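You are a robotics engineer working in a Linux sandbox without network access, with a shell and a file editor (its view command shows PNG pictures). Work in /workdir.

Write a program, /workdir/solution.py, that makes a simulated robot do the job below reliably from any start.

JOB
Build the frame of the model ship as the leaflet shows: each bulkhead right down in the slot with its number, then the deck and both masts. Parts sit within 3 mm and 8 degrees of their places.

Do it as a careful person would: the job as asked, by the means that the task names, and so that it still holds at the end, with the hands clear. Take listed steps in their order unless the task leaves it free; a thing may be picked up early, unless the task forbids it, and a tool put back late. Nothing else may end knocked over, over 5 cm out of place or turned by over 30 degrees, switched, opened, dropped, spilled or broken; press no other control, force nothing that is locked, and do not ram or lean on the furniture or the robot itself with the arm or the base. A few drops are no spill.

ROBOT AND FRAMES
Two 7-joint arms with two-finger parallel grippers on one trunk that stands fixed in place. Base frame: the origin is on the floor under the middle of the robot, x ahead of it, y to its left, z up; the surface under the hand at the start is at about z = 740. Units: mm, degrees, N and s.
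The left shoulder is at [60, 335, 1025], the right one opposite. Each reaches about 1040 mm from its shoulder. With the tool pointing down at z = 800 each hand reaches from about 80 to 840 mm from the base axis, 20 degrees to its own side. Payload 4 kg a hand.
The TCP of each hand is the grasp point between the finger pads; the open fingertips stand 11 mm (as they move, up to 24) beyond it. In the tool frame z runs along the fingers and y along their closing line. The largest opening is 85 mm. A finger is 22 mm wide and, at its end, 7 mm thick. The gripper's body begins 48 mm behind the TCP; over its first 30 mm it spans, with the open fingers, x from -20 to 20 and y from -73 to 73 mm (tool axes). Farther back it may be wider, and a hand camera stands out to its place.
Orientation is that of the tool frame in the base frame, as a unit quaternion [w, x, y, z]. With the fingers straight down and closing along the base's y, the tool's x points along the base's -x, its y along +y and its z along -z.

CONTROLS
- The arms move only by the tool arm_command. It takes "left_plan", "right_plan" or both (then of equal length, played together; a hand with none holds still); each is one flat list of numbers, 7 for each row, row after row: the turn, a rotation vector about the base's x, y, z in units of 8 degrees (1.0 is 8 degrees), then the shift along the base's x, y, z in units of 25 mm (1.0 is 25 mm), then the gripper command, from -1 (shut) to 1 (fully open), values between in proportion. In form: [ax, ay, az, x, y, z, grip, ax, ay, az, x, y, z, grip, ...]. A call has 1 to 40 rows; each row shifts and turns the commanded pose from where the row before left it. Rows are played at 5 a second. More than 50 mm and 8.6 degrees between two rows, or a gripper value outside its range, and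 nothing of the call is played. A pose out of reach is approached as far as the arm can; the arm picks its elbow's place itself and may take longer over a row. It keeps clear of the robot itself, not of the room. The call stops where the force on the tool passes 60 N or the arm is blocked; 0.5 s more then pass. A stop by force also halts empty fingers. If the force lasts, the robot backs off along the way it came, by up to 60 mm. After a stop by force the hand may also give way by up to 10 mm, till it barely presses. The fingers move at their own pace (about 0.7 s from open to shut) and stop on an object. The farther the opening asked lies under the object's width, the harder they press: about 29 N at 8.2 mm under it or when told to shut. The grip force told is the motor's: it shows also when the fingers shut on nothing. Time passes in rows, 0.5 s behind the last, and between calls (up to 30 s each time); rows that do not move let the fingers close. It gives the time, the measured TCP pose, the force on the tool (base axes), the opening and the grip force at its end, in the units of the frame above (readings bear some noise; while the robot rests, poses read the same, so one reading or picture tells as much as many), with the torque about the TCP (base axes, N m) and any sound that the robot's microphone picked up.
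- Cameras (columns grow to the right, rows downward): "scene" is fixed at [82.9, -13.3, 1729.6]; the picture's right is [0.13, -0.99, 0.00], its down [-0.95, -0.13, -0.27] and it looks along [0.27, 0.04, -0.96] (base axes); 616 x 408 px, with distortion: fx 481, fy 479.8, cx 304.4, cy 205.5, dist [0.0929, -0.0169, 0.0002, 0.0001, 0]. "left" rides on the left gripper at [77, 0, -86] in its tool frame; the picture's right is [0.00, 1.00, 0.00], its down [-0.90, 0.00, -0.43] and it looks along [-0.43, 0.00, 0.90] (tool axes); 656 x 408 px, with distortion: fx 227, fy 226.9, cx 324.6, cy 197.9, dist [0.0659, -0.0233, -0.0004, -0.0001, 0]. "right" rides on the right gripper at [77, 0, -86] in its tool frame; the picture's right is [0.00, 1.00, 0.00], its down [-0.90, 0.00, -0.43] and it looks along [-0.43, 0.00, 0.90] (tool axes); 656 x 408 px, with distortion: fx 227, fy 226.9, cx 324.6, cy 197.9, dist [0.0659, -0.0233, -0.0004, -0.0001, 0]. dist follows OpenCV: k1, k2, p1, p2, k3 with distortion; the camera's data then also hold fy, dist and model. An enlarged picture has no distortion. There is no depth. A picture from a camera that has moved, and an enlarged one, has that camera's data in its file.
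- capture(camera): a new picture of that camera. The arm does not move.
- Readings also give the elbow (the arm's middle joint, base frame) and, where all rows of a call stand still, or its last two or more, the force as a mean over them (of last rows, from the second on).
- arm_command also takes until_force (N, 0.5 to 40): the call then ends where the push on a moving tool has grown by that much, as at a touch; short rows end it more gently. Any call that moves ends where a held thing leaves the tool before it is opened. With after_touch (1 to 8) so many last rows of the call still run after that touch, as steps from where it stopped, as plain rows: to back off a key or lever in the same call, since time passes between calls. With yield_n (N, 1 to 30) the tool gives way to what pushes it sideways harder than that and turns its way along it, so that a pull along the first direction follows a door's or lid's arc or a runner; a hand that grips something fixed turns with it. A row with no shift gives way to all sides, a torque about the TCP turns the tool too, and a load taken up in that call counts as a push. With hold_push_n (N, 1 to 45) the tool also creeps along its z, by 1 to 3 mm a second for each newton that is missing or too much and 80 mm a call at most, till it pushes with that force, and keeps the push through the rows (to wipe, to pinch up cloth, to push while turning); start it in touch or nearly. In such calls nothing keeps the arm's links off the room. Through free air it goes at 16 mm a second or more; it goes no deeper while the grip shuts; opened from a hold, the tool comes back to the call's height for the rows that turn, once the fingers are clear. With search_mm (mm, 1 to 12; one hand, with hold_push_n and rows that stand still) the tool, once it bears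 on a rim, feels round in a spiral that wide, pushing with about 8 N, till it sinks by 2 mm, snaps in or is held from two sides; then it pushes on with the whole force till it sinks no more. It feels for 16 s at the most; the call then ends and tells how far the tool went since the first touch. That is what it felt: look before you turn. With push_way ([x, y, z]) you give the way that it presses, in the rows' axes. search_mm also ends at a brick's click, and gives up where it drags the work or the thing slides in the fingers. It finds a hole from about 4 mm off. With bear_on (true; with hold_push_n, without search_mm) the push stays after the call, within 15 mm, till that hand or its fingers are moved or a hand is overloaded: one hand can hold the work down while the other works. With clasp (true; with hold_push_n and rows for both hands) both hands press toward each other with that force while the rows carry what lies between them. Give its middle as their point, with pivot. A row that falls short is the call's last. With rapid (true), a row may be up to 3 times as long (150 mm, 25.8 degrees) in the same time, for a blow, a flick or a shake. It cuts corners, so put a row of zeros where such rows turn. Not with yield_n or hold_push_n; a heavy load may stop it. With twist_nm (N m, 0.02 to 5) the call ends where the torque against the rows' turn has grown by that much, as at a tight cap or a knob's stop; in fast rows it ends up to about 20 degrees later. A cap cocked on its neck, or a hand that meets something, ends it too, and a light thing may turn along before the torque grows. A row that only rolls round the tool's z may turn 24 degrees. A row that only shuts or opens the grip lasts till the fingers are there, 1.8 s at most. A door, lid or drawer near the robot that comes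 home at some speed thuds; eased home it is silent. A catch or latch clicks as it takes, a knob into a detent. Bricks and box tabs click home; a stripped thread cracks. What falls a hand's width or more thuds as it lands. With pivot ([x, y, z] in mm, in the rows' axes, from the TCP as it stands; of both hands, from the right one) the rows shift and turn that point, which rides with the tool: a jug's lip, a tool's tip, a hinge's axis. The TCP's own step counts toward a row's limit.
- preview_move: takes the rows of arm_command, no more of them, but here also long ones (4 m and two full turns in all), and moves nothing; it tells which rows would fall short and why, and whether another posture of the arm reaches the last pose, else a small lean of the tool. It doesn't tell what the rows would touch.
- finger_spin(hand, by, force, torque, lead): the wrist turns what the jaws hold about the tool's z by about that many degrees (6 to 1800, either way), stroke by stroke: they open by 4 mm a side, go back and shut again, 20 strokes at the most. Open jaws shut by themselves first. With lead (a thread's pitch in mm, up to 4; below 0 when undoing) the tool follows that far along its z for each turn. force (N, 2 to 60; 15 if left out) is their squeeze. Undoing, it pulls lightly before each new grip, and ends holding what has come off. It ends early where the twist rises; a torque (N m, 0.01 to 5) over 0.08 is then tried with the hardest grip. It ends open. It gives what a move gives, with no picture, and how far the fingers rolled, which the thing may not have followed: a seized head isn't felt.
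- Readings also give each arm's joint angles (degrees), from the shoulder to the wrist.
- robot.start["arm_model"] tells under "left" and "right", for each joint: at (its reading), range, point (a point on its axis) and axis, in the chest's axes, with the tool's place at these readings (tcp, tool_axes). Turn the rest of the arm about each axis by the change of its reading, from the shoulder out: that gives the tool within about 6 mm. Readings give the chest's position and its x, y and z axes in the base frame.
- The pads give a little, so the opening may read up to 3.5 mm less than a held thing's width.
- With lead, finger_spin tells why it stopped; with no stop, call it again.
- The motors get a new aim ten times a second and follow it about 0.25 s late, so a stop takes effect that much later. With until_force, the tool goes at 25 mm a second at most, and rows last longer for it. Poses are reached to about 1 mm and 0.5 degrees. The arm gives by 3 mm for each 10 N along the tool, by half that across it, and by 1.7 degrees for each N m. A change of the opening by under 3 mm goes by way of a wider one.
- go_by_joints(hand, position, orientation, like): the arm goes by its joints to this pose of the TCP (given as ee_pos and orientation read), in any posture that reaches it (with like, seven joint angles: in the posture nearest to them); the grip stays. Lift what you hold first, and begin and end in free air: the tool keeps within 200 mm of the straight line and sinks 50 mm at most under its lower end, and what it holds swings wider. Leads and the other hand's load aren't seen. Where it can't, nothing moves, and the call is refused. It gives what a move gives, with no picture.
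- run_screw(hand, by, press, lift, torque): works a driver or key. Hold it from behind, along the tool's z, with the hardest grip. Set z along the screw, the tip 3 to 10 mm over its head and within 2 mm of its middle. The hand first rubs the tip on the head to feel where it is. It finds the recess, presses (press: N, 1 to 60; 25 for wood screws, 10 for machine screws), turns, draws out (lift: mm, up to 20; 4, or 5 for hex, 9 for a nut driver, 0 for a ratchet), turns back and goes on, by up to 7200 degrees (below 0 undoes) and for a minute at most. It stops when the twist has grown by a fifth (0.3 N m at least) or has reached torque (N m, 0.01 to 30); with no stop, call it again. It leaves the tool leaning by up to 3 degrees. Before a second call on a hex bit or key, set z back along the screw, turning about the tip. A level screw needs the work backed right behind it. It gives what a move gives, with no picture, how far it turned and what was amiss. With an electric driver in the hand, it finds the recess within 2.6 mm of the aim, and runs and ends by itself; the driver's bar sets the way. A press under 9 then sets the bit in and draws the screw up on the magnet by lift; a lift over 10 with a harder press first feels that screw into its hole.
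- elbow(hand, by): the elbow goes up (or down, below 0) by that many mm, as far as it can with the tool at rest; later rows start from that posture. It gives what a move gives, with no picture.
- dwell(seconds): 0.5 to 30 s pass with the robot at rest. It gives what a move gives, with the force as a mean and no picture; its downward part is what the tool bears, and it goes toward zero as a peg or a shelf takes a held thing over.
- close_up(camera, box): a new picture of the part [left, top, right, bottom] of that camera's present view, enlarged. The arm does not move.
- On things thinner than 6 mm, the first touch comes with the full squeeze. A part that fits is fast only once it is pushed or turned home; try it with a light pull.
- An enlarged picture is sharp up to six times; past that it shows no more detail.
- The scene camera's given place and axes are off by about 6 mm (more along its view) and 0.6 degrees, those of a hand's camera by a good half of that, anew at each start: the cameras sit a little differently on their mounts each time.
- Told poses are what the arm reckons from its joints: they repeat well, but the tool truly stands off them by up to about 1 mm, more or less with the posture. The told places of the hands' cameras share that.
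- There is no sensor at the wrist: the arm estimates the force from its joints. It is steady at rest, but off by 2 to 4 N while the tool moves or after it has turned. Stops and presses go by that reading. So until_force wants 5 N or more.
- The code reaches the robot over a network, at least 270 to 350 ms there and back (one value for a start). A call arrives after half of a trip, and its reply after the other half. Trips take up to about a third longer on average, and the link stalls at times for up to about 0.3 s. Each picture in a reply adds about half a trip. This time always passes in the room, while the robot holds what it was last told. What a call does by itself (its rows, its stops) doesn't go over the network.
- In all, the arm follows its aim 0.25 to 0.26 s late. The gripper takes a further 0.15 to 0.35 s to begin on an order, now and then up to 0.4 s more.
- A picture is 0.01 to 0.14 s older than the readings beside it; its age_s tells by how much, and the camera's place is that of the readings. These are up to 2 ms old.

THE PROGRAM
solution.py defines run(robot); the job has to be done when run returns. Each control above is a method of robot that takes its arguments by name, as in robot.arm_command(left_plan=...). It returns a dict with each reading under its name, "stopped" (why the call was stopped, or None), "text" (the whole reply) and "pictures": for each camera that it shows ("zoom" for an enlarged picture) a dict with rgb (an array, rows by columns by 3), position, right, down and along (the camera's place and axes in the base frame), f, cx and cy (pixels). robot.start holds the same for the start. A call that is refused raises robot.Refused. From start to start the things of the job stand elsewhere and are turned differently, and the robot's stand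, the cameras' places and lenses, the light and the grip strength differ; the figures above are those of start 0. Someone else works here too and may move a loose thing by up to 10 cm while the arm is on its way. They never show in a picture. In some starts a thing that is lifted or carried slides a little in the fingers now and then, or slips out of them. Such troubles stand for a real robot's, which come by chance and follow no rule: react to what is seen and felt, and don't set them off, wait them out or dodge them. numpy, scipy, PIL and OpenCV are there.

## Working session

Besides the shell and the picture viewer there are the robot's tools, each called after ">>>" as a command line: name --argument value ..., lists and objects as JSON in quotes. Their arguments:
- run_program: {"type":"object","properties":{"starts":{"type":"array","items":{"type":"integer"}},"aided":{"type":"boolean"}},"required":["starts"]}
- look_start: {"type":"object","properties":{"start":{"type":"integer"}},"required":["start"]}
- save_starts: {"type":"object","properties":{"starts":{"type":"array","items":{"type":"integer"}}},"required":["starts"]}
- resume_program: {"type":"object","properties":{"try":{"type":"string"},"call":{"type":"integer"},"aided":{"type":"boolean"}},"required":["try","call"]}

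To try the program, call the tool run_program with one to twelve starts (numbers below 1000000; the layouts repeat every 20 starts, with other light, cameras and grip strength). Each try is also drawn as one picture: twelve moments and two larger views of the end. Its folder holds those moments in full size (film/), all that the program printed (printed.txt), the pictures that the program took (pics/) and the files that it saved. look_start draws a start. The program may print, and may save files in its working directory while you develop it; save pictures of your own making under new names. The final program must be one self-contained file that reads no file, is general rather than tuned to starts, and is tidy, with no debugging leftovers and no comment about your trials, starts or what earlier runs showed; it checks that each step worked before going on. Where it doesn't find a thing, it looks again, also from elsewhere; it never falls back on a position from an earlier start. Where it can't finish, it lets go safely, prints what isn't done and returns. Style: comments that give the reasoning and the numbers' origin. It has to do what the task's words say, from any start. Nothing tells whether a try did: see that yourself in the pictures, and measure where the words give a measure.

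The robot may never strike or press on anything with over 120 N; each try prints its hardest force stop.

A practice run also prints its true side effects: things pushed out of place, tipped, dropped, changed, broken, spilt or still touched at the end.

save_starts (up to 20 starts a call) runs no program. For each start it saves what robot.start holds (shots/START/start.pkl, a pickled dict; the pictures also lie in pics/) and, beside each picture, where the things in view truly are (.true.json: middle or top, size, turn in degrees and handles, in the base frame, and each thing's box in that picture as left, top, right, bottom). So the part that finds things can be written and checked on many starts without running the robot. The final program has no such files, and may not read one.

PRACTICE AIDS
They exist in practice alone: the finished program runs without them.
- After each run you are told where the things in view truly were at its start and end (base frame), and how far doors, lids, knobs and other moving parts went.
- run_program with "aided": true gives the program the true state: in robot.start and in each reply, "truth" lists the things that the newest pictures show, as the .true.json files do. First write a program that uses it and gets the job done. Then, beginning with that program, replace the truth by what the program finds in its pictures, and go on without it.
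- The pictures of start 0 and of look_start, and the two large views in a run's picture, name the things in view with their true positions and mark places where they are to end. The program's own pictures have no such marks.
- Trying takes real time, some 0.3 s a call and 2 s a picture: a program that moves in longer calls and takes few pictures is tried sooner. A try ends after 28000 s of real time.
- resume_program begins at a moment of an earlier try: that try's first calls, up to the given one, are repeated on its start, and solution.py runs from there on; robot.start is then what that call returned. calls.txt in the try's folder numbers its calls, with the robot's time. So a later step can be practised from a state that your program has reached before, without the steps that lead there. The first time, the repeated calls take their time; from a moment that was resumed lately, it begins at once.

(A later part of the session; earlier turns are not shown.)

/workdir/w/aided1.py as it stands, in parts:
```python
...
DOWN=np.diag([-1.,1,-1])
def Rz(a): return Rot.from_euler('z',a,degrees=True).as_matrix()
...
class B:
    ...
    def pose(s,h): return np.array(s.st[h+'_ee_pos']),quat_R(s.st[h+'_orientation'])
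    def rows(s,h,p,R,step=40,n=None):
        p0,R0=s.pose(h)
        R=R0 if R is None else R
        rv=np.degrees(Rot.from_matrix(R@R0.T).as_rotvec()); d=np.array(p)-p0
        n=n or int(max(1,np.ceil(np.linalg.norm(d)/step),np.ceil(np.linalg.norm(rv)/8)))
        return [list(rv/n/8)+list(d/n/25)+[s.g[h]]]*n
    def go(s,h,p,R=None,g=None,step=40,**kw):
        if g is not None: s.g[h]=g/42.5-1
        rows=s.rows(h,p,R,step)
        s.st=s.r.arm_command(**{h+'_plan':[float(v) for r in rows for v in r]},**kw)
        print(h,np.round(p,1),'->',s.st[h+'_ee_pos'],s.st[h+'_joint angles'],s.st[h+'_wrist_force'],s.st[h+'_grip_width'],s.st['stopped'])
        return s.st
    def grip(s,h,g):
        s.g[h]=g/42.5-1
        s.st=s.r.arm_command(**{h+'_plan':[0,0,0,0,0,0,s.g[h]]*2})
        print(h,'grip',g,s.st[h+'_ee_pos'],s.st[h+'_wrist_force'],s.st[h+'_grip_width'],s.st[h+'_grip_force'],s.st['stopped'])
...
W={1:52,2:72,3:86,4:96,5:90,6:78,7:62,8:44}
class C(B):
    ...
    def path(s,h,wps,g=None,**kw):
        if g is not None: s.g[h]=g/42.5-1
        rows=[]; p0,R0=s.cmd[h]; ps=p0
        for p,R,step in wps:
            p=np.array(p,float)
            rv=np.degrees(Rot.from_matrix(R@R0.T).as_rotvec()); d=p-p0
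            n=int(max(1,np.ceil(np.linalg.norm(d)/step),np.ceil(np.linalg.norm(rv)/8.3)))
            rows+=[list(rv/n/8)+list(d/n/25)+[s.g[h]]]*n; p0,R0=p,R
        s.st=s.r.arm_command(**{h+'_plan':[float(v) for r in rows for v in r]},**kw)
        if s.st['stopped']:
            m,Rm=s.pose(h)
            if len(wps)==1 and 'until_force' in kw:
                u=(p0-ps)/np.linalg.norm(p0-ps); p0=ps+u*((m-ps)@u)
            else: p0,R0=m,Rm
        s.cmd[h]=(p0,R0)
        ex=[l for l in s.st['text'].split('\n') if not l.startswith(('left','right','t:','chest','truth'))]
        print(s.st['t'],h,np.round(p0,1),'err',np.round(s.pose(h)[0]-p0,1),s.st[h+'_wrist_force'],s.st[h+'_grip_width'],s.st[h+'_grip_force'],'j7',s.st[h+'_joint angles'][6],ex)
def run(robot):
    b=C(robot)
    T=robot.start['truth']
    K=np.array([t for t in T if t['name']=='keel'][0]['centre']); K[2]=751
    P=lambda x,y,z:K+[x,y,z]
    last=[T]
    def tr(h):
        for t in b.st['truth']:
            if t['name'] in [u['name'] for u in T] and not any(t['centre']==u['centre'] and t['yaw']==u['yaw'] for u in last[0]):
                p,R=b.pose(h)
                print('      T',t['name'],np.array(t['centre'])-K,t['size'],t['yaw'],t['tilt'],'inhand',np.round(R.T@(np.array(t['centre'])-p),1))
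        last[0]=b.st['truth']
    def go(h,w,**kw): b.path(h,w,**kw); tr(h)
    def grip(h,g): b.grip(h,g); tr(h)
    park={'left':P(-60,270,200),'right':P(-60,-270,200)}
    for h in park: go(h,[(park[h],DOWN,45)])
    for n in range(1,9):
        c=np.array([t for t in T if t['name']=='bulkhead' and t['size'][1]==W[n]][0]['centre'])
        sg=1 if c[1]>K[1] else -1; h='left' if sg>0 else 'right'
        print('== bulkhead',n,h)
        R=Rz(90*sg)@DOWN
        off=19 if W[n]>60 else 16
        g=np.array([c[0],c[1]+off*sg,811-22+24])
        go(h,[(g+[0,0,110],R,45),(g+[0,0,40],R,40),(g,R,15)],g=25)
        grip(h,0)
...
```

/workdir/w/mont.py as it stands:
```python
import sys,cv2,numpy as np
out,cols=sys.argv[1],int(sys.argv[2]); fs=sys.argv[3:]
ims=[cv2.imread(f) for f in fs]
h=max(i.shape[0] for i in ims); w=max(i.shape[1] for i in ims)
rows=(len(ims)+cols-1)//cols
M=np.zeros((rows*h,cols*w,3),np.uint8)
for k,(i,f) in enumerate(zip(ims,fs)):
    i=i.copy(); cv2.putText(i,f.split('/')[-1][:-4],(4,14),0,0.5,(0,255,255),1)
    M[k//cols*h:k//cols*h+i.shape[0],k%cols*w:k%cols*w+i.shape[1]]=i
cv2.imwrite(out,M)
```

```bash
cd /workdir; f(){ awk "/== bulkhead $2/,/== (bulkhead $3|deck)/" runs/005_start$1/printed.txt | cut -c1-230 | head -$4; }; f 3 2 4 24; f 7 8 9 12; f 12 6 7 12; echo; python3 - <<'EOF'
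import re,numpy as np
for s in (0,1,2,7,12):
    txt=open(f'/workdir/runs/005_start{s}/printed.txt').read().split('== ')[1:]
    for seg in txt:
        L=seg.split('\n'); 
        i0=[i for i,l in enumerate(L) if ' grip 0 ' in l][0]; i1=[i for i,l in enumerate(L) if ' grip ' in l][1]
        nm=L[0].split()[0]
        v=[(np.array(re.search(r'inhand \[(.*)\]',l).group(1).split(),float),re.search(r'(\d+) inhand',l).group(1)) for l in L[i0:i1] if 'inhand' in l and 'T '+nm in l]
        d=np.array([a for a,_ in v]); 
        if np.ptp(d,axis=0).max()>2 or max(int(t) for _,t in v)>1: print(s,L[0],[(list(map(float,a)),t) for a,t in v][:5])
EOF
```

```text
== bulkhead 2 right
26.5 right [ 539. -337.  813.] err [-0.3  0.3  0.4] [-0.5, -0.7, 2.0] 25.2 0.1 j7 53.7 []
right grip 0 [538.7, -336.9, 813.7] [0.1, -0.5, 1.1] 4.9 24.2 None
      T bulkhead [  46. -268.   44.] [5.0, 72.0, 57.0] 0.0 0 inhand [19.   0.4 18.6]
30.0 right [ 539. -337.  923.] err [-0.2  0.4  1.6] [0.2, -0.8, -0.7] 4.9 25.0 j7 61.3 []
      T bulkhead [  46. -268.  154.] [5.0, 72.0, 57.0] 0.0 0 inhand [18.7  0.3 19.5]
32.9 right [512.  45. 876.] err [  5.7 -89.6  46. ] [-0.5, -0.9, 0.8] 4.9 24.7 j7 83.4 []
      T bulkhead [  7.  13. 152.] [5.0, 72.0, 57.0] 69.0 0 inhand [19.3  0.5 19. ]
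35.7 right [512.  45. 827.] err [  6.  -90.3  45.1] [0.7, 0.8, 0.7] 4.9 24.5 j7 81.2 []
      T bulkhead [  7.  12. 102.] [5.0, 72.0, 57.0] 69.0 0 inhand [19.4  0.1 19.1]
right grip 13 [518.0, -45.3, 872.8] [0.7, 1.3, 0.3] 12.8 0.1 None
      T bulkhead [30.  2. 49.] [5.0, 72.0, 57.0] 63.0 43 inhand [-5.6 -1.1 72.8]
38.9 right [ 433. -320.  951.] err [ 86.6 273.6  -9.6] [0.4, 0.6, -1.5] 12.8 0.1 j7 83.9 []
== bulkhead 3 right
42.1 right [481.1 -58.2 832.4] err [0. 0. 0.] [-0.7, -0.9, 4.3] 28.1 0.0 j7 27.8 ['stops so far: 1, the hardest at 60 N', 'stopped in row 11 (right hand): the force on the tool passed its limit at 60 N (the readings are from after
      T bulkhead [30.  1. 49.] [5.0, 72.0, 57.0] 63.0 43 inhand [-7.5 40.6 34.5]
right grip 0 [479.5, -58.7, 836.5] [-4.9, -2.5, 13.4] 0.0 21.8 None
      T bulkhead [30.  2. 49.] [5.0, 72.0, 57.0] 63.0 43 inhand [-6.6 42.4 38.7]
49.1 right [ 383. -337.  923.] err [-0.3  0.  -0.9] [-0.1, 0.6, -1.5] 0.0 21.8 j7 28.7 ['stops so far: 1, the hardest at 60 N']
51.9 right [512.   7. 876.] err [-17.7 -46.3  43.5] [0.3, -0.3, -1.4] 0.0 21.9 j7 90.1 ['stops so far: 1, the hardest at 60 N']
54.7 right [512.   7. 827.] err [-17.4 -46.8  43.1] [0.8, 0.3, 2.8] 0.0 21.4 j7 87.6 ['stops so far: 1, the hardest at 60 N']
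right grip 13 [494.6, -39.7, 870.3] [0.9, 0.4, 2.3] 12.8 0.0 None
58.1 right [ 433. -320.  951.] err [ 62.1 279.    1.2] [0.9, 0.0, -0.1] 12.8 0.1 j7 93.6 ['stops so far: 1, the hardest at 60 N']
== bulkhead 4 left
== bulkhead 8 right
139.2 right [ 385. -184.  813.] err [1.9 1.3 0.1] [2.9, -0.1, -0.5] 24.7 0.2 j7 44.4 []
right grip 0 [385.8, -182.8, 812.8] [0.1, 0.2, -0.9] 4.8 20.4 None
      T bulkhead [ -57. -268.   45.] [5.0, 44.0, 54.0] -1.0 0 inhand [15.  -0.  16.6]
142.8 right [ 385. -184.  923.] err [1.1 1.4 0.3] [2.7, 0.2, -2.0] 5.3 19.8 j7 53.2 []
      T bulkhead [ -57. -268.  155.] [5.0, 44.0, 54.0] -1.0 0 inhand [14.8 -0.4 17.2]
      T deck [-139.   -2.   17.] [313.0, 85.0, 18.0] -90.0 0 inhand [281.2 -86.4 151.9]
      T short mast [-177. -215.   54.] [20.0, 20.0, 108.0] -90.0 0 inhand [  67.4 -121.7  116.8]
146.3 right [459. -33. 876.] err [ 0.9  1.3 -0.7] [0.4, 0.3, 0.2] 5.3 20.3 j7 115.5 []
      T bulkhead [   2. -132.  107.] [5.0, 44.0, 54.0] 89.0 0 inhand [15.  -0.5 17.2]
148.9 right [459.  -33.  842.9] err [1.5 0.3 0. ] [-1.1, 0.2, 2.7] 5.3 20.6 j7 113.9 ["stopped in row 9 (right hand): the force on the tool changed by as much as was asked; the commanded pose now lies on the row's line, as far alo
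      T bulkhead [   3. -133.   75.] [5.0, 44.0, 54.0] 89.0 0 inhand [14.6 -0.5 16.8]
== bulkhead 6 left
102.1 left [433. 237. 813.] err [ 0.  -1.3  1.3] [-1.9, 2.3, 0.1] 24.8 0.0 j7 73.6 []
left grip 0 [432.9, 235.7, 814.2] [-3.1, 3.0, -0.1] 4.8 35.6 None
      T bulkhead [-110.  268.   43.] [5.0, 78.0, 59.0] 0.0 0 inhand [17.7 -0.2 20.2]
105.9 left [433. 237. 923.] err [ 0.3 -0.4  0.9] [-1.0, 2.5, -1.4] 4.8 34.6 j7 75.4 []
      T bulkhead [-110.  269.  152.] [5.0, 78.0, 59.0] 0.0 0 inhand [17.6  0.3 20.9]
109.3 left [ 562. -107.  876.] err [ 0.  -0.9  0.9] [0.0, 0.2, -0.3] 4.8 35.2 j7 130.8 []
      T bulkhead [  1. -58. 103.] [5.0, 78.0, 59.0] -90.0 4 inhand [18.  -0.  22.9]
111.7 left [ 562.  -107.   851.3] err [ 0.1 -0.1  0. ] [-1.5, 1.4, 1.8] 4.8 34.7 j7 130.3 ["stopped in row 8 (left hand): the force on the tool changed by as much as was asked; the commanded pose now lies on the row's line, as far
      T bulkhead [  1. -57.  78.] [5.0, 78.0, 59.0] -90.0 3 inhand [18.1  0.1 22.3]
left grip 13 [561.2, -108.1, 851.3] [-1.1, 0.3, 0.1] 12.9 0.2 None
      T bulkhead [ 94. -59.  24.] [5.0, 78.0, 59.0] -90.0 172 inhand [-75.8  -0.4  76.3]

0 bulkhead 8 right [([15.6, 0.1, 17.4], '0'), ([416.1, 57.4, 111.0], '0'), ([264.0, 57.9, 113.5], '0'), ([15.2, 0.6, 16.8], '0'), ([15.1, 0.5, 16.6], '0')]
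1 bulkhead 1 left [([15.3, -0.1, 17.2], '0'), ([15.1, -0.0, 17.0], '0'), ([15.1, 0.1, 16.7], '2')]
1 bulkhead 5 right [([381.5, 6.4, 112.7], '0'), ([343.5, 6.4, 113.5], '0'), ([19.0, 0.6, 19.7], '0'), ([554.2, -103.8, 133.0], '0'), ([554.4, 52.2, 131.6], '0')]
1 bulkhead 6 left [([18.5, -0.2, 19.8], '0'), ([18.5, 0.3, 20.0], '0'), ([18.9, -0.0, 22.2], '4'), ([18.0, 0.2, 20.5], '1')]
1 bulkhead 7 left [([17.8, -0.2, 17.9], '0'), ([17.3, -0.2, 18.4], '0'), ([18.1, -0.1, 19.2], '0'), ([17.8, 0.3, 18.4], '2')]
1 bulkhead 8 right [([416.1, 58.8, 0.1], '0'), ([302.1, 58.8, 3.6], '0'), ([15.7, 0.3, 16.8], '0'), ([15.2, -0.2, 15.9], '0'), ([15.2, -0.4, 16.2], '1')]
1 short mast [([-1.3, 0.0, 63.0], '0'), ([-0.9, -0.2, 63.2], '0'), ([-1.3, -0.6, 62.5], '0'), ([-0.7, -0.3, 61.1], '1')]
1 tall mast [([-0.4, -0.5, 75.6], '0'), ([-1.2, -0.2, 76.2], '0'), ([-0.5, -0.4, 73.5], '0')]
2 bulkhead 2 right [([18.6, 0.2, 18.9], '0'), ([19.4, -0.3, 19.0], '0'), ([18.9, -156.3, 131.0], '0'), ([18.7, -52.3, 131.0], '0'), ([18.8, -104.3, 128.0], '0')]
2 bulkhead 3 right [([419.9, 111.1, 109.0], '0'), ([19.1, -0.1, 20.8], '1'), ([19.2, -0.1, 20.5], '1'), ([19.2, -0.2, 20.5], '1')]
2 bulkhead 4 left [([18.8, 0.2, 20.8], '0'), ([19.2, 0.4, 21.0], '0'), ([19.2, 104.4, 131.0], '0'), ([19.2, -51.6, 130.0], '0'), ([19.6, -0.3, 20.9], '0')]
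2 bulkhead 5 right [([18.2, -0.0, 19.9], '0'), ([17.8, -51.2, 126.8], '0'), ([19.3, -0.4, 19.7], '0'), ([19.2, -0.2, 20.1], '0')]
2 bulkhead 6 left [([18.2, -0.5, 19.3], '0'), ([18.7, 0.1, 19.7], '0'), ([18.2, 0.2, 19.9], '0'), ([18.1, 38.8, 20.1], '0'), ([18.1, 0.8, 20.0], '0')]
2 bulkhead 8 right [([14.8, -0.0, 17.2], '0'), ([263.7, 57.8, 113.1], '0'), ([187.7, 58.0, 111.9], '0'), ([14.8, -0.5, 17.4], '0'), ([15.4, -0.3, 17.1], '0')]
7 bulkhead 2 right [([18.4, 0.0, 18.3], '0'), ([19.6, 0.4, 41.9], '10'), ([18.9, -156.5, 131.1], '0'), ([18.8, -52.5, 130.9], '0'), ([18.8, -104.5, 128.0], '0')]
7 bulkhead 3 right [([19.3, -0.3, 20.4], '1'), ([18.8, 0.1, 21.2], '0'), ([19.3, 102.0, 131.3], '0'), ([19.1, 50.0, 128.2], '0'), ([18.9, -0.4, 21.0], '0')]
7 bulkhead 5 right [([18.2, -0.1, 21.0], '0'), ([18.9, -0.2, 20.2], '0'), ([18.9, -0.7, 19.7], '3')]
12 bulkhead 3 right [([18.8, 0.4, 18.5], '0'), ([420.2, 111.0, 109.1], '0'), ([382.2, 111.0, 111.1], '0'), ([18.4, -0.2, 18.7], '0'), ([19.2, 105.0, 129.6], '0')]
12 bulkhead 4 left [([19.6, 0.7, 21.1], '0'), ([19.4, 0.5, 21.5], '0'), ([20.2, 105.0, 131.1], '0'), ([19.7, -51.0, 130.7], '0'), ([19.3, -0.7, 24.7], '4')]
12 bulkhead 6 left [([17.7, -0.2, 20.2], '0'), ([17.6, 0.3, 20.9], '0'), ([18.0, -0.0, 22.9], '4'), ([18.1, 0.1, 22.3], '3')]
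```

View /workdir/runs/005_start12/film.png

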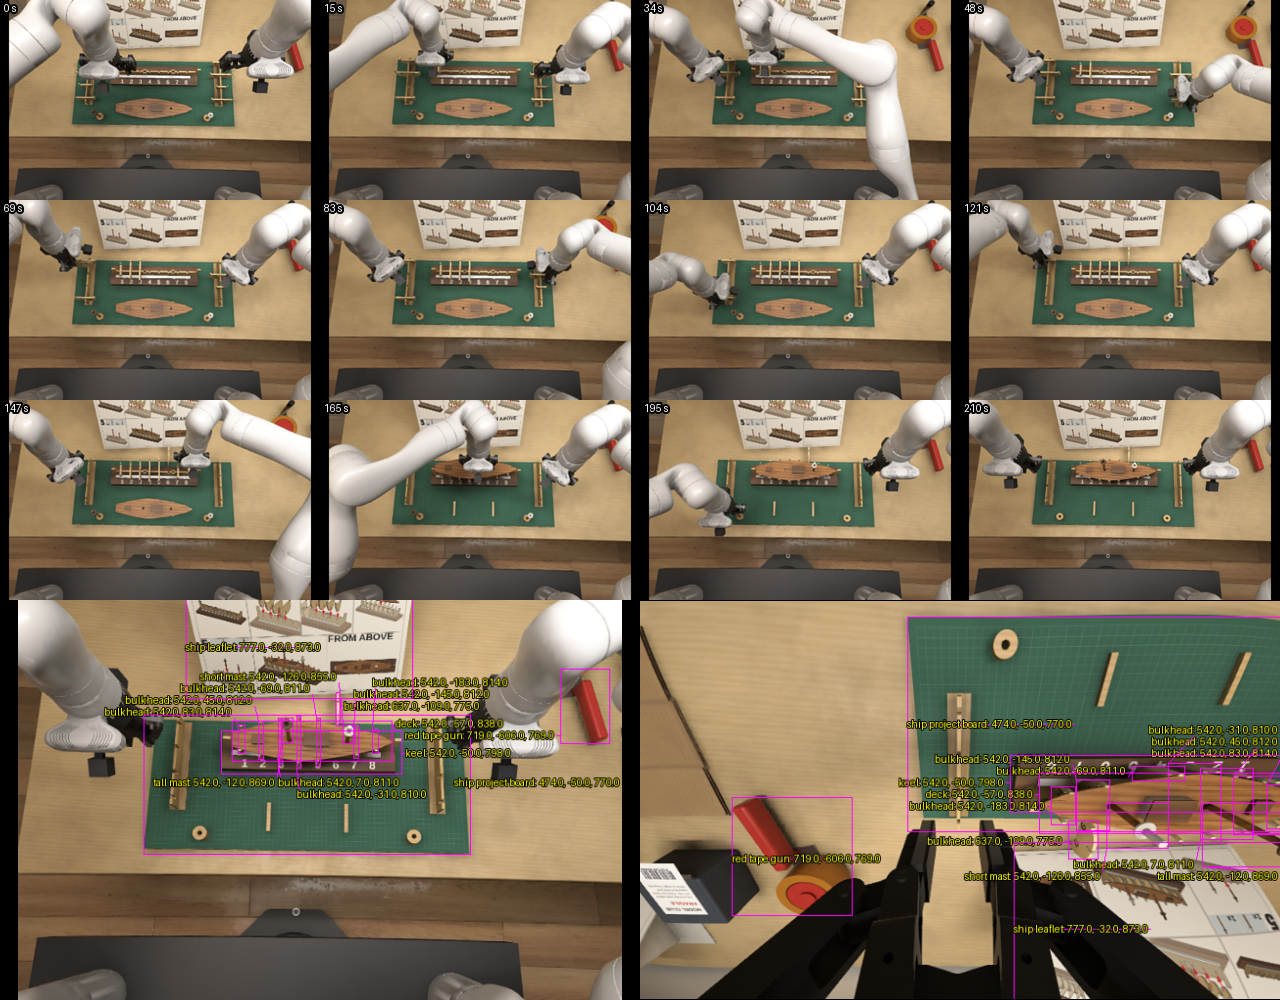

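```bash
cd /workdir; f(){ awk "/== bulkhead $2/,/== (bulkhead $3|deck)/" runs/005_start$1/printed.txt | grep -v -E "T (deck|tall|short|keel|ship|red)" | cut -c1-130 | grep -E "err|grip|, $5.0,"| head -$4; }; f 7 2 3 14 72; echo; f 1 6 7 12 78; grep -A14 "== deck" runs/005_start0/printed.txt | grep -v "T bulk"| cut -c1-130; ls runs/005_start3/film; d=runs/005_start0; python3 w/mont.py w/a.png 3 runs/005_start3/film/0{1,2,3}_*.png $d/{deck_hov,deck_in,shor_grip,shor_hov,tall_hov,end}.png
```

```text
26.6 right [ 489. -187.  813.] err [-0.2  0.7  0.2] [3.4, -1.1, 0.2] 24.7 0.1 j7 60.9 []
right grip 0 [489.0, -186.3, 813.4] [4.8, -0.9, 1.1] 4.8 20.7 None
      T bulkhead [  46. -268.   44.] [5.0, 72.0, 57.0] 0.0 0 inhand [18.4  0.  18.3]
30.6 right [ 489. -187.  923.] err [-0.3  0.5  0.9] [3.6, -0.3, -0.1] 4.8 20.7 j7 64.0 []
      T bulkhead [  46. -267.  131.] [5.0, 72.0, 57.0] 0.0 10 inhand [19.6  0.4 41.9]
34.2 right [462. 195. 876.] err [-0.9  0.4  0.1] [0.3, -0.5, 1.5] 4.8 21.2 j7 115.5 []
      T bulkhead [-2. 95. 83.] [5.0, 72.0, 57.0] 90.0 9 inhand [20.1 -0.4 42.1]
36.8 right [462.  195.  849.6] err [ 3.5 -0.3  0. ] [0.2, -1.6, -1.1] 4.8 21.0 j7 114.8 ["stopped in row 8 (right hand): the force
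      T bulkhead [ 0. 95. 62.] [5.0, 72.0, 57.0] 90.0 0 inhand [22.8  0.  36.4]
right grip 13 [464.5, 195.4, 850.6] [-0.8, -0.9, -0.9] 12.7 0.1 None
      T bulkhead [ 0. 95. 61.] [5.0, 72.0, 57.0] 90.0 0 inhand [21.6 -0.8 38.6]
42.3 right [ 383. -170.  951.] err [ 2.4 -0.5  0.7] [1.2, 0.6, -3.0] 12.7 0.1 j7 98.9 []

104.7 left [383. 287. 813.] err [-0.2 -0.4  0.6] [-2.2, -2.4, 0.6] 24.8 0.0 j7 59.8 []
left grip 0 [382.9, 286.5, 813.8] [-2.5, -2.0, 0.9] 4.8 17.4 None
      T bulkhead [-110.  268.   43.] [5.0, 78.0, 59.0] 0.0 0 inhand [18.5 -0.2 19.8]
108.2 left [383. 287. 923.] err [ 0.3 -0.5  1. ] [-2.9, -2.1, -0.8] 4.8 17.5 j7 71.5 []
      T bulkhead [-110.  268.  153.] [5.0, 78.0, 59.0] 0.0 0 inhand [18.5  0.3 20. ]
111.8 left [512. -57. 876.] err [-0.2 -0.9  0.3] [-1.4, -1.3, -0.9] 4.8 17.2 j7 116.5 []
      T bulkhead [  0. -58. 103.] [5.0, 78.0, 59.0] -90.0 4 inhand [18.9 -0.  22.2]
114.3 left [512.  -57.  849.5] err [ 0.  -0.2  0. ] [0.1, 1.1, 1.0] 5.2 17.9 j7 115.9 ["stopped in row 8 (left hand): the force on
      T bulkhead [  1. -57.  78.] [5.0, 78.0, 59.0] -90.0 1 inhand [18.   0.2 20.5]
left grip 13 [512.4, -58.1, 850.3] [0.7, 0.8, 0.6] 12.8 0.1 None
      T bulkhead [  0. -57.  60.] [5.0, 78.0, 59.0] -90.0 0 inhand [19.5  1.  39.3]
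119.2 left [433. 270. 951.] err [-0.6 -0.8  0.4] [-1.7, 0.2, -0.2] 12.8 0.0 j7 108.5 []
== deck
161.4 left [303. -11. 785.] err [-1.   0.2 -0.7] [0.2, -0.5, -0.8] 62.4 0.0 j7 87.0 []
left grip 0 [302.2, -10.8, 784.7] [0.1, -0.6, -0.9] 49.5 29.1 None
165.5 left [303. -11. 895.] err [-0.3  0.3 -0.1] [-0.7, -0.9, -4.0] 49.5 28.5 j7 96.4 []
      T deck [-140.   -1.  127.] [313.0, 85.0, 18.0] -90.0 0 inhand [-0.3  9.7 16.9]
167.8 left [443. -16. 875.] err [ 0.  -0.1 -0.9] [1.1, 0.6, -1.4] 49.5 28.8 j7 110.7 []
      T deck [  0.  -6. 106.] [313.0, 85.0, 18.0] -90.0 0 inhand [ 0.  10.1 17.1]
170.6 left [443.  -16.  854.7] err [-0.6 -0.6  0. ] [-1.5, 0.8, 0.6] 49.5 29.1 j7 109.7 ["stopped in row 5 (left hand): the force 
      T deck [ 0. -7. 87.] [313.0, 85.0, 18.0] -90.0 0 inhand [-0.6  9.6 16.7]
left grip 62 [442.3, -15.8, 854.8] [-1.2, -1.3, -1.3] 62.8 0.0 None
173.9 left [443. -16. 915.] err [ 0.   0.5 -0.2] [-1.6, 0.7, -2.1] 62.8 0.1 j7 112.6 []
176.9 left [383. 270. 951.] err [-1.4  0.7  0. ] [-1.1, -1.6, -1.5] 62.8 0.0 j7 147.9 []
== short mast
180.4 right [ 265. -215.  868.] err [-2.2  1.  -0.3] [0.0, 0.3, 0.6] 25.0 0.0 j7 117.0 []
00_0s.png
01_15s.png
02_36s.png
03_49s.png
04_61s.png
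05_80s.png
06_94s.png
07_113s.png
08_126s.png
09_142s.png
10_167s.png
11_180s.png
```

View /workdir/w/a.png

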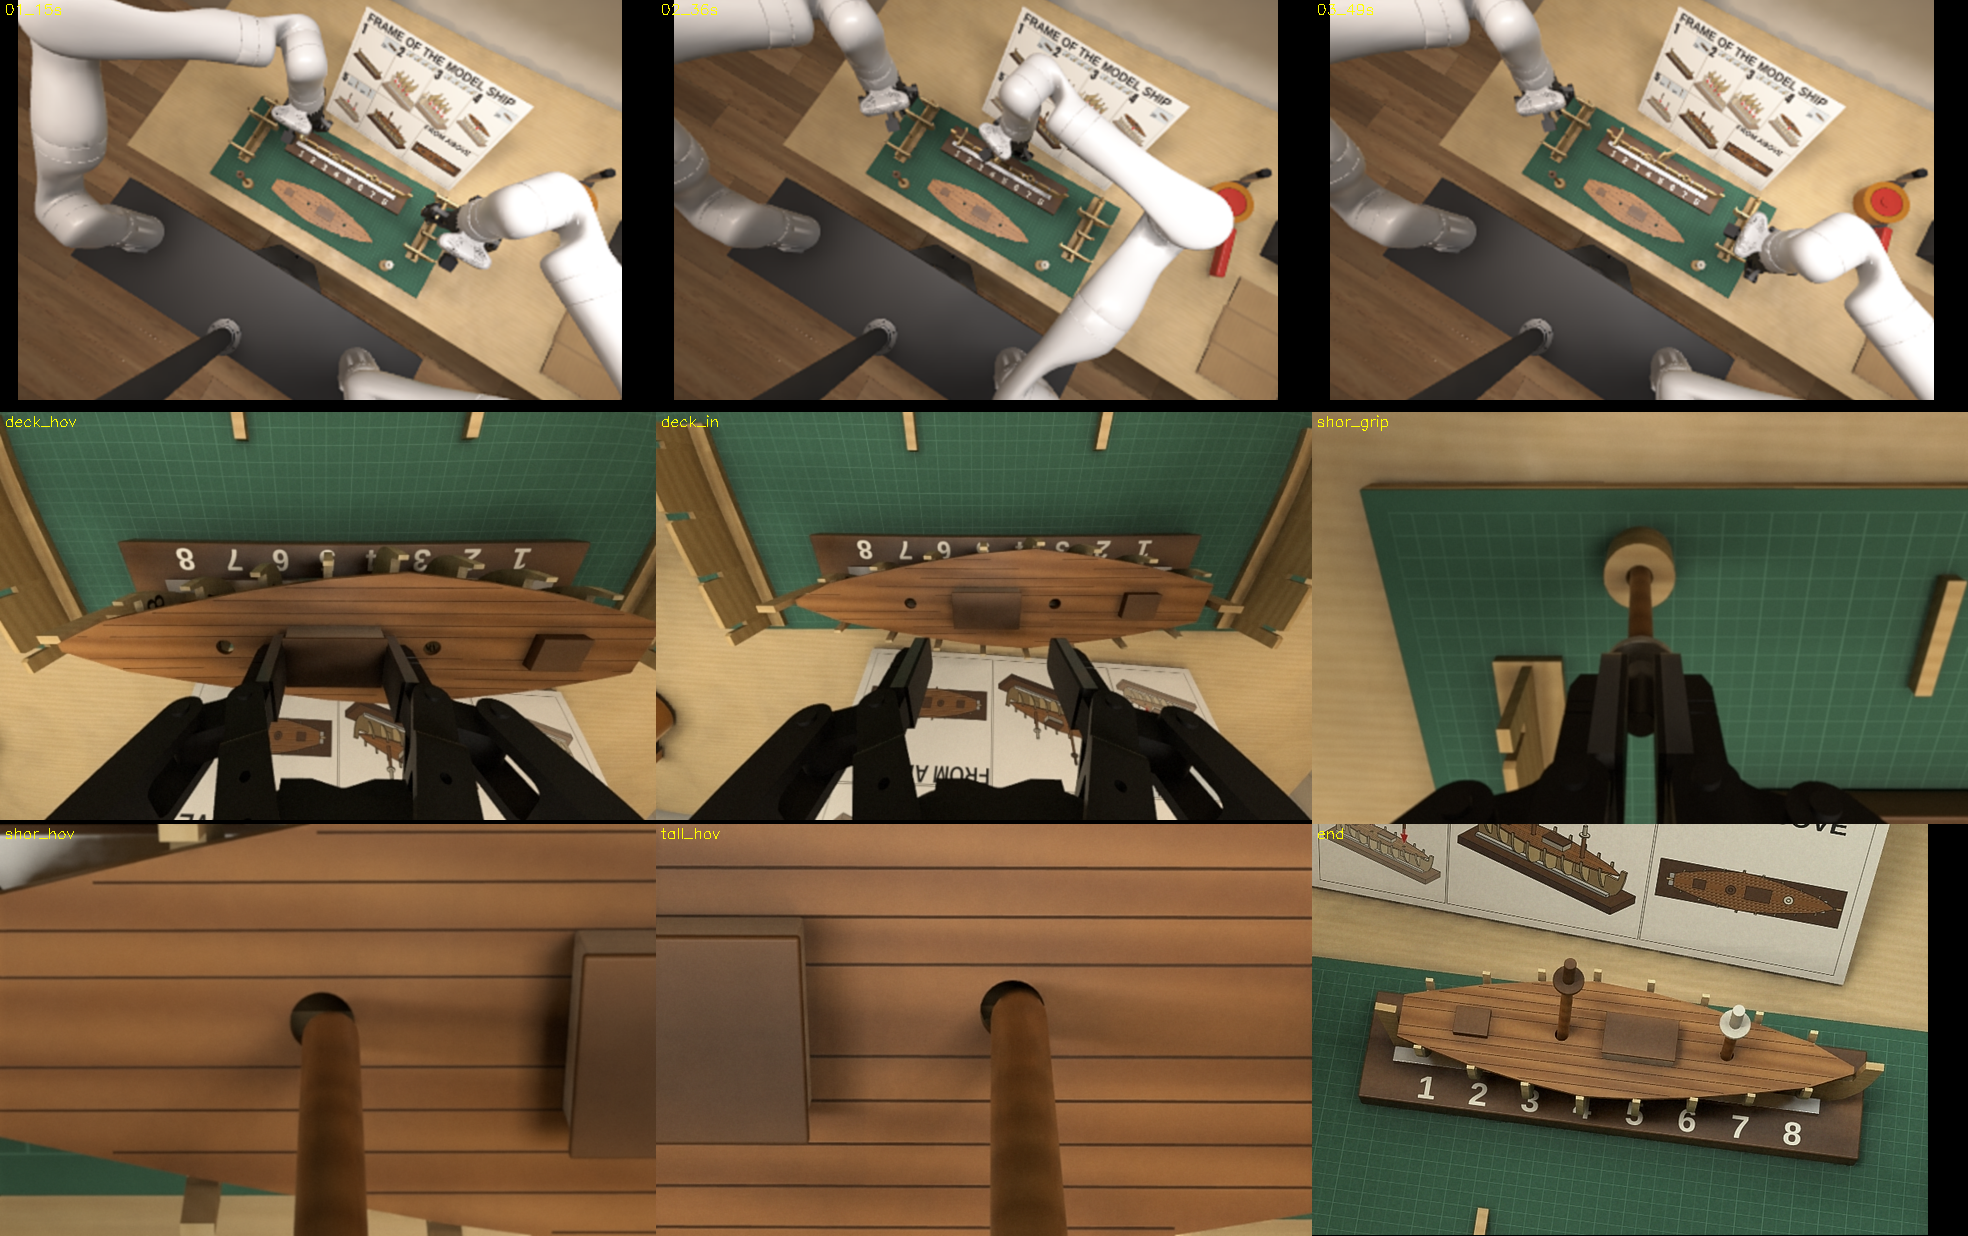

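```bash
cd /workdir; python3 - <<'EOF'
s=open('w/aided1.py').read()
s=s[:s.index("    for n in range(1,9):")]
s=s.replace("'j7',s.st[h+'_joint angles'][6],ex","s.st[h+'_joint angles'],[e[:60] for e in ex]")
s=s.replace("def run(robot):","def run(robot):\n    import sys; sys.stdout=open('log.txt','w',1)")
s+='''
    for n in (1,2):
        c=np.array([t for t in T if t['name']=='bulkhead' and t['size'][1]==W[n]][0]['centre'])
        sg=1 if c[1]>K[1] else -1; h='left' if sg>0 else 'right'
        print('== bulkhead',n,h)
        R=Rz(90*sg)@DOWN
        off=19 if W[n]>60 else 17
        g=np.array([c[0],c[1]+off*sg,811-32+24])
        go(h,[(g+[0,0,110],R,45),(g+[0,0,40],R,40),(g,R,15)],g=25)
        grip(h,0)
        s=P(off,171-38*n,70)
        go(h,[(g+[0,0,45],R,15),(g+[0,0,120],R,35)])
        print('PRE',robot.preview_move(**{h+'_plan':[float(v) for r in b.rows(h,s+[0,0,100],DOWN) for v in r]}))
        go(h,[(s+[0,0,100],DOWN,40),(s+[0,0,45],DOWN,25)])
        print([l for l in b.st['text'].split('\\n') if l.startswith(h)])
        if np.linalg.norm(b.pose(h)[0]-s-[0,0,45])>5:
            b.cmd[h]=b.pose(h)
            print('PRE',robot.preview_move(**{h+'_plan':[float(v) for r in b.rows(h,s+[0,0,100],DOWN) for v in r]})['text'])
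            go(h,[(s+[0,0,100],DOWN,20)])
            print([l for l in b.st['text'].split('\\n') if l.startswith(h)])
            break
        for k in range(5): go(h,[(s+[0,0,45],DOWN,25)])
        for k in range(1,7): go(h,[(s+[.3*k,0,45],DOWN,25)])
        for k in range(6): go(h,[(s+[0,0,45+10*(k%2==0)],DOWN,5)])
        for F in (6,12,25):
            go(h,[(s+[0,0,-10],DOWN,5)],until_force=F)
            p=b.cmd[h][0]
            go(h,[(p+[0,0,1.5],DOWN,1)])
            go(h,[(p+[0,0,3],DOWN,1)])
            go(h,[(p+[0,0,6],DOWN,1)])
        go(h,[(s+[0,0,-10],DOWN,5)],until_force=10)
        grip(h,13)
        go(h,[(s+[0,0,40],DOWN,20),(s+[0,0,110],DOWN,40),(park[h],Rz(45*sg)@DOWN,45)])
'''
open('solution.py','w').write(s)
EOF
```

```text
(no output)
```

>>> run_program --starts '[3]' --aided true

```text
start 3: the program ran to its end; ended at 69 s after 46 calls; force stops 0; side effects: sh rib2 is still touched; picture: runs/006_start3/film.png
truly, at the start (base frame, mm): bulkhead middle [435.0, 218.0, 796.0], turned 0.0 degrees; bulkhead middle [539.0, -318.0, 794.0], turned 0.0 degrees; bulkhead middle [383.0, -318.0, 793.0], turned 0.0 degrees; bulkhead middle [487.0, 218.0, 792.0], turned 0.0 degrees; bulkhead middle [487.0, -318.0, 793.0], turned 0.0 degrees; bulkhead middle [383.0, 218.0, 793.0], turned 0.0 degrees; bulkhead middle [539.0, 218.0, 794.0], turned 0.0 degrees; bulkhead middle [435.0, -318.0, 796.0], turned 0.0 degrees; deck middle [353.0, -51.0, 768.0], turned -90.0 degrees; tall mast middle [315.0, 165.0, 819.0], turned -90.0 degrees; short mast middle [315.0, -265.0, 805.0], turned -90.0 degrees; keel middle [493.0, -50.0, 798.0], turned -90.0 degrees; ship leaflet middle [701.0, -119.0, 873.0], turned -95.0 degrees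; ship project board middle [425.0, -50.0, 770.0], turned -90.0 degrees
truly, at the end (base frame, mm): bulkhead middle [492.0, 83.0, 814.0], turned -90.0 degrees; bulkhead middle [500.0, -37.0, 913.0], turned 68.0 degrees; bulkhead middle [383.0, -318.0, 793.0], turned 0.0 degrees; bulkhead middle [487.0, 218.0, 792.0], turned 0.0 degrees; bulkhead middle [487.0, -318.0, 793.0], turned 0.0 degrees; bulkhead middle [383.0, 218.0, 793.0], turned 0.0 degrees; bulkhead middle [539.0, 218.0, 794.0], turned 0.0 degrees; bulkhead middle [435.0, -318.0, 796.0], turned 0.0 degrees; deck middle [353.0, -51.0, 768.0], turned -90.0 degrees; tall mast middle [315.0, 165.0, 819.0], turned -90.0 degrees; short mast middle [315.0, -265.0, 805.0], turned -90.0 degrees; keel middle [493.0, -50.0, 798.0], turned -90.0 degrees; ship project board middle [425.0, -50.0, 770.0], turned -90.0 degrees; ship leaflet middle [701.0, -119.0, 873.0], turned -95.0 degrees
```

```bash
cd /workdir; d=$(ls -d runs/*|tail -1); echo $d; sed -e 's/\[5.0, [0-9., ]*\]//' $d/log.txt | awk '{ if ($0 ~ /^(PRE|\[)/) print substr($0,1,900); else print substr($0,1,135)}' | sed -e "s/'truth'.*//"
```

```text
runs/006_start3
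1.7 left [433. 220. 951.] err [ 0.   0.5 -0.4] [1.0, -1.5, -0.1] 85.1 0.1 [-7.7, 19.9, -31.4, 104.5, 11.9, 58.7, 151.7] []
3.4 right [ 433. -320.  951.] err [-0.3  0.  -0.4] [-0.2, -1.7, 1.2] 85.1 0.1 [126.0, -45.3, 88.8, 109.6, 46.8, 77.2, 129.1] []
== bulkhead 1 left
7.4 left [435. 235. 803.] err [ 0.2  0.2 -1.3] [-0.3, 1.4, 0.4] 25.2 0.0 [9.0, 32.7, -6.9, 116.3, 7.1, 31.5, 69.1] []
left grip 0 [435.1, 235.2, 801.6] [-0.2, 1.3, 0.6] 5.2 23.7 None
      T bulkhead [-58. 268.  46.]  0.0 0 inhand [17.2  0.1  4.6]
11.2 left [435. 235. 923.] err [-0.4  0.4 -0.6] [-0.5, 1.0, 0.7] 5.2 24.3 [6.2, 19.6, -10.1, 108.0, 4.2, 52.9, 71.7] []
      T bulkhead [-58. 268. 166.]  0.0 0 inhand [17.4 -0.4  5.4]
PRE {'stopped': None, 'text': 'every row is in reach', 'every row is in reach': '', 
15.1 left [510.  83. 866.] err [ 0.2  0.3 -0.8] [1.0, 1.5, 0.4] 5.2 24.0 [11.5, 41.6, -29.2, 86.8, 22.7, 57.7, 133.0] []
      T bulkhead [  0. 134. 109.]  -90.0 0 inhand [17.2  0.7  5.2]
['left_ee_pos: [510.2, 83.3, 865.2]', 'left_orientation: [-0.001, -0.002, 1.0, 0.002]', 'left_wrist_force: [1.0, 1.5, 0.4]', 'left_torque: [-0.16, 0.16, 0.1]', 'left_grip_width: 5.2', 'left_grip_force: 24.0', 'left_joint angles: [11.5, 41.6, -29.2, 86.8, 22.7, 57.7, 133.0]', 'left_elbow: [333.0, 281.2, 1341.1]', "left joints allow a turn about the tool's z of: [70.0, -360.0]"]
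16.1 left [510.  83. 866.] err [ 0.2  0.3 -0.9] [1.4, 1.8, 0.5] 5.2 24.3 [11.5, 41.6, -29.2, 86.8, 22.7, 57.7, 133.0] []
17.1 left [510.  83. 866.] err [ 0.2  0.3 -0.8] [1.4, 1.9, 0.5] 5.2 24.5 [11.5, 41.6, -29.2, 86.8, 22.7, 57.7, 133.0] []
18.1 left [510.  83. 866.] err [ 0.2  0.3 -0.8] [1.3, 1.9, 0.5] 5.2 24.2 [11.5, 41.6, -29.2, 86.8, 22.7, 57.7, 133.0] []
19.1 left [510.  83. 866.] err [ 0.2  0.3 -0.8] [1.4, 2.0, 0.4] 5.2 24.3 [11.5, 41.6, -29.2, 86.8, 22.7, 57.7, 133.0] []
20.1 left [510.  83. 866.] err [ 0.2  0.3 -0.8] [1.3, 2.0, 0.5] 5.2 24.2 [11.5, 41.6, -29.2, 86.8, 22.7, 57.7, 133.0] []
21.1 left [510.3  83.  866. ] err [-0.1  0.3 -0.8] [1.2, 2.0, 0.7] 5.2 24.2 [11.5, 41.6, -29.2, 86.8, 22.7, 57.7, 133.0] []
22.1 left [510.6  83.  866. ] err [ 0.4  0.9 -0.6] [0.9, 1.9, 0.4] 5.2 24.5 [11.4, 41.7, -29.2, 86.7, 22.7, 57.8, 133.1] []
      T bulkhead [  1. 135. 109.]  -90.0 0 inhand [17.   1.1  5.4]
23.1 left [510.9  83.  866. ] err [ 0.   0.8 -0.6] [0.8, 2.1, 0.6] 5.2 25.0 [11.4, 41.7, -29.2, 86.7, 22.7, 57.8, 133.1] []
      T bulkhead [  1. 134. 109.]  -90.0 0 inhand [16.9  0.2  5.4]
24.1 left [511.2  83.  866. ] err [-0.3  0.8 -0.6] [0.7, 2.2, 0.5] 5.2 24.1 [11.4, 41.7, -29.2, 86.7, 22.7, 57.8, 133.1] []
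25.1 left [511.5  83.  866. ] err [-0.2  0.  -1. ] [1.3, 2.2, 0.0] 5.2 23.9 [11.5, 41.8, -29.2, 86.5, 22.7, 57.9, 133.1] []
26.1 left [511.8  83.  866. ] err [ 0.3  0.7 -1. ] [0.5, 2.2, 0.0] 5.2 24.5 [11.4, 41.8, -29.2, 86.4, 22.7, 57.9, 133.2] []
      T bulkhead [  2. 134. 109.]  -90.0 0 inhand [17.1  0.3  5. ]
27.4 left [510.  83. 876.] err [ 0.5  0.3 -0.4] [1.5, 0.4, -1.0] 5.2 24.1 [11.3, 40.9, -29.7, 86.0, 22.2, 59.2, 133.4] []
      T bulkhead [  0. 134. 119.]  -90.0 0 inhand [17.5  0.8  5.6]
28.7 left [510.  83. 866.] err [ 0.1  0.7 -1.6] [1.4, 1.4, 0.9] 5.2 23.9 [11.4, 41.7, -29.3, 86.9, 22.8, 57.7, 132.9] []
      T bulkhead [  0. 134. 108.]  -90.0 0 inhand [17.1  0.3  5.4]
29.9 left [510.  83. 876.] err [-0.2  0.6 -0.7] [1.3, 1.8, -0.6] 5.2 24.3 [11.2, 40.9, -29.7, 86.2, 22.3, 59.1, 133.3] []
      T bulkhead [  0. 134. 119.]  -90.0 0 inhand [16.8  0.4  5.3]
31.1 left [510.  83. 866.] err [ 0.   0.7 -1.1] [1.8, 0.2, 0.6] 5.2 24.4 [11.3, 41.7, -29.4, 86.8, 22.8, 57.7, 132.9] []
      T bulkhead [  0. 134. 109.]  -90.0 0 inhand [17.   0.3  4.9]
32.2 left [510.  83. 876.] err [ 0.1  0.5 -0.9] [0.0, -0.1, -0.6] 5.2 24.7 [11.1, 40.9, -29.8, 86.2, 22.4, 59.1, 133.2] []
      T bulkhead [  0. 134. 119.]  -90.0 0 inhand [17.1  0.5  5.1]
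33.5 left [510.  83. 866.] err [ 0.   0.5 -0.7] [-0.8, 0.0, 0.8] 5.2 24.7 [11.3, 41.7, -29.5, 86.8, 22.9, 57.8, 132.8] []
      T bulkhead [  0. 134. 109.]  -90.0 0 inhand [17.   0.5  5.3]
36.5 left [510.   83.  819.5] err [ 0.2 -0.2  0. ] [1.3, 0.3, 0.6] 5.2 24.8 [12.2, 45.5, -28.0, 89.2, 25.2, 51.9, 130.9] ['stopped in r
      T bulkhead [  0. 133.  63.]  -90.0 0 inhand [17.2  0.2  5.5]
37.7 left [510.  83. 821.] err [ 0.1 -0.2 -1.2] [2.4, -1.6, -2.3] 5.2 24.5 [12.2, 45.3, -28.0, 89.5, 25.3, 51.6, 130.8] []
      T bulkhead [  0. 133.  64.]  -90.0 0 inhand [17.1  0.3  4.8]
38.9 left [510.   83.  822.5] err [0.3 0.  0.3] [-0.5, -1.1, -1.7] 5.2 24.0 [12.0, 45.2, -28.2, 89.1, 25.1, 52.3, 131.0] []
      T bulkhead [  0. 133.  67.]  -90.0 1 inhand [17.3  0.1  4.9]
40.3 left [510.   83.  825.5] err [ 0.2 -0.2  0.2] [-0.4, -1.2, -1.2] 5.2 23.8 [12.0, 44.9, -28.2, 89.0, 25.0, 52.6, 131.0] []
      T bulkhead [  0. 133.  70.]  -90.0 0 inhand [17.2  0.3  4.7]
41.9 left [510.   83.  818.9] err [0.2 0.  0. ] [1.9, -0.3, 0.5] 4.9 24.4 [12.2, 45.5, -28.0, 89.3, 25.4, 51.7, 130.7] ['stopped in row
      T bulkhead [  0. 133.  64.]  -90.0 2 inhand [17.2  0.1  3.9]
43.1 left [510.   83.  820.4] err [ 0.  -0.1  0.4] [3.2, -2.0, -1.8] 4.9 23.3 [12.0, 45.3, -28.1, 89.5, 25.4, 51.7, 130.7] []
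      T bulkhead [  0. 134.  65.]  -90.0 2 inhand [17.   1.2  4.8]
44.3 left [510.   83.  821.9] err [0.1 0.  0.8] [2.5, -0.2, -0.4] 4.9 24.3 [12.1, 45.2, -28.2, 89.2, 25.2, 52.3, 130.9] []
      T bulkhead [  0. 134.  67.]  -90.0 2 inhand [17.1  1.   4.7]
45.7 left [510.   83.  824.9] err [ 0.2 -0.1  0.2] [2.1, 0.4, -0.3] 4.9 24.2 [12.0, 45.0, -28.4, 89.0, 25.1, 52.6, 131.0] []
      T bulkhead [  0. 134.  70.]  -90.0 2 inhand [17.2  1.2  4.1]
47.2 left [510.  83. 811.] err [ 0.4 -0.1  7.9] [-4.1, 2.4, 13.4] 5.2 24.4 [12.0, 45.7, -28.2, 89.1, 25.4, 52.0, 130.9] []
      T bulkhead [  0. 133.  63.]  -90.0 2 inhand [17.4  0.1  5. ]
48.4 left [510.   83.  812.5] err [ 0.4 -0.2  6.4] [-2.7, 0.7, 11.4] 5.2 24.0 [12.0, 45.6, -28.2, 89.2, 25.4, 51.8, 130.8] []
49.6 left [510.  83. 814.] err [ 0.3 -0.2  5. ] [-1.9, -0.2, 8.1] 5.2 24.4 [12.0, 45.6, -28.2, 89.3, 25.5, 51.8, 130.8] []
51.0 left [510.  83. 817.] err [0.2 0.  2.1] [0.1, -1.6, 2.9] 5.2 24.6 [12.0, 45.5, -28.2, 89.4, 25.5, 51.7, 130.7] []
      T bulkhead [  0. 134.  64.]  -90.0 2 inhand [17.2  1.1  4.1]
52.5 left [510.  83. 819.] err [0.3 0.  0. ] [0.2, -0.9, 0.7] 5.2 24.9 [12.0, 45.6, -28.2, 89.3, 25.6, 51.8, 130.6] ['stopped in row 2 
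left grip 13 [510.0, 83.3, 818.7] [-0.2, -0.3, -0.3] 12.8 0.1 None
      T bulkhead [  0. 134.  63.]  -90.0 0 inhand [17.   0.7  4.7]
57.0 left [433. 220. 951.] err [0.1 0.9 0.1] [-2.0, 0.4, -0.8] 12.8 0.0 [-3.0, 18.9, -24.9, 104.6, 9.2, 58.4, 109.1] []
== bulkhead 2 right
61.0 right [ 539. -337.  803.] err [-0.5 -0.1 -1.5] [-0.5, -0.6, 2.7] 25.2 0.1 [147.0, -50.4, 130.6, 99.7, 47.0, 53.1, 53.7] []
right grip 0 [538.6, -337.2, 802.0] [-0.2, -0.5, 1.2] 5.2 24.1 None
      T bulkhead [  46. -268.   44.]  0.0 0 inhand [19.2  0.4  7. ]
64.8 right [ 539. -337.  923.] err [-0.9 -0.1 -0.2] [0.2, -1.1, 0.4] 5.2 24.5 [142.6, -40.9, 122.0, 92.2, 36.7, 68.0, 61.4] []
      T bulkhead [ -1. 133.  63.]  -90.0 0 inhand [420.2 -44.6 108.9]
      T bulkhead [  46. -268.  164.]  0.0 0 inhand [19.1  1.   7.8]
PRE {'stopped': None, 'text': 'right hand would fall short: row 10, 11, 12 (row 10: joint 1 at its end (1 is at the shoulder); short by 26.0 mm and 6.0 degrees; another posture of the arm reaches the last pose)', 'right hand would fall short': 'row 10, 11, 12 (row 10: joint 1 at its end (1 is at the shoulder); short by 26.0 mm and 6.0 degrees; another posture of the arm reaches the last pose)', 
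68.0 right [512.  45. 866.] err [  5.1 -89.6  54.4] [0.0, -1.1, 0.4] 5.2 25.0 [175.4, -64.3, 92.8, 79.2, 64.3, 92.1, 84.3] []
      T bulkhead [  6.  12. 162.]  68.0 0 inhand [19.3 -0.4  7.4]
['right_ee_pos: [517.1, -44.6, 920.4]', 'right_orientation: [0.0, 0.184, 0.983, 0.0]', 'right_wrist_force: [0.0, -1.1, 0.4]', 'right_torque: [0.15, -0.03, -0.09]', 'right_grip_width: 5.2', 'right_grip_force: 25.0', 'right_joint angles: [175.4, -64.3, 92.8, 79.2, 64.3, 92.1, 84.3]', 'right_elbow: [435.9, -348.0, 1213.0]', 'right hand out of reach, approached as far as the arm can: row 9 (row 9: joint 1 at its end (1 is at the shoulder); short by 21.0 mm and 5.0 degrees)', "right joints allow a turn about the tool's z of: [260.0, -90.0]"]
PRE right hand would fall short: row 1, 2, 3 (row 1: joint 1 at its end (1 is at the shoulder); short by 30.0 mm and 7.0 degrees; another posture of the arm reaches the last pose)
69.3 right [512.  45. 921.] err [  6.3 -89.4   0.1] [0.4, -0.2, -0.7] 5.2 24.7 [175.5, -63.3, 94.4, 79.0, 63.1, 91.0, 85.0] []
      T bulkhead [  7.  13. 162.]  68.0 0 inhand [19.8  0.2  8.1]
['right_ee_pos: [518.3, -44.4, 921.1]', 'right_orientation: [0.001, 0.185, 0.983, 0.0]', 'right_wrist_force: [0.4, -0.2, -0.7]', 'right_torque: [-0.11, -0.01, -0.07]', 'right_grip_width: 5.2', 'right_grip_force: 24.7', 'right_joint angles: [175.5, -63.3, 94.4, 79.0, 63.1, 91.0, 85.0]', 'right_elbow: [432.9, -346.9, 1219.4]', 'right hand out of reach, approached as far as the arm can: row 1 (row 1: joint 1 at its end (1 is at the shoulder); short by 18.0 mm and 4.0 degrees)', "right joints allow a turn about the tool's z of: [260.0, -90.0]"]
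```

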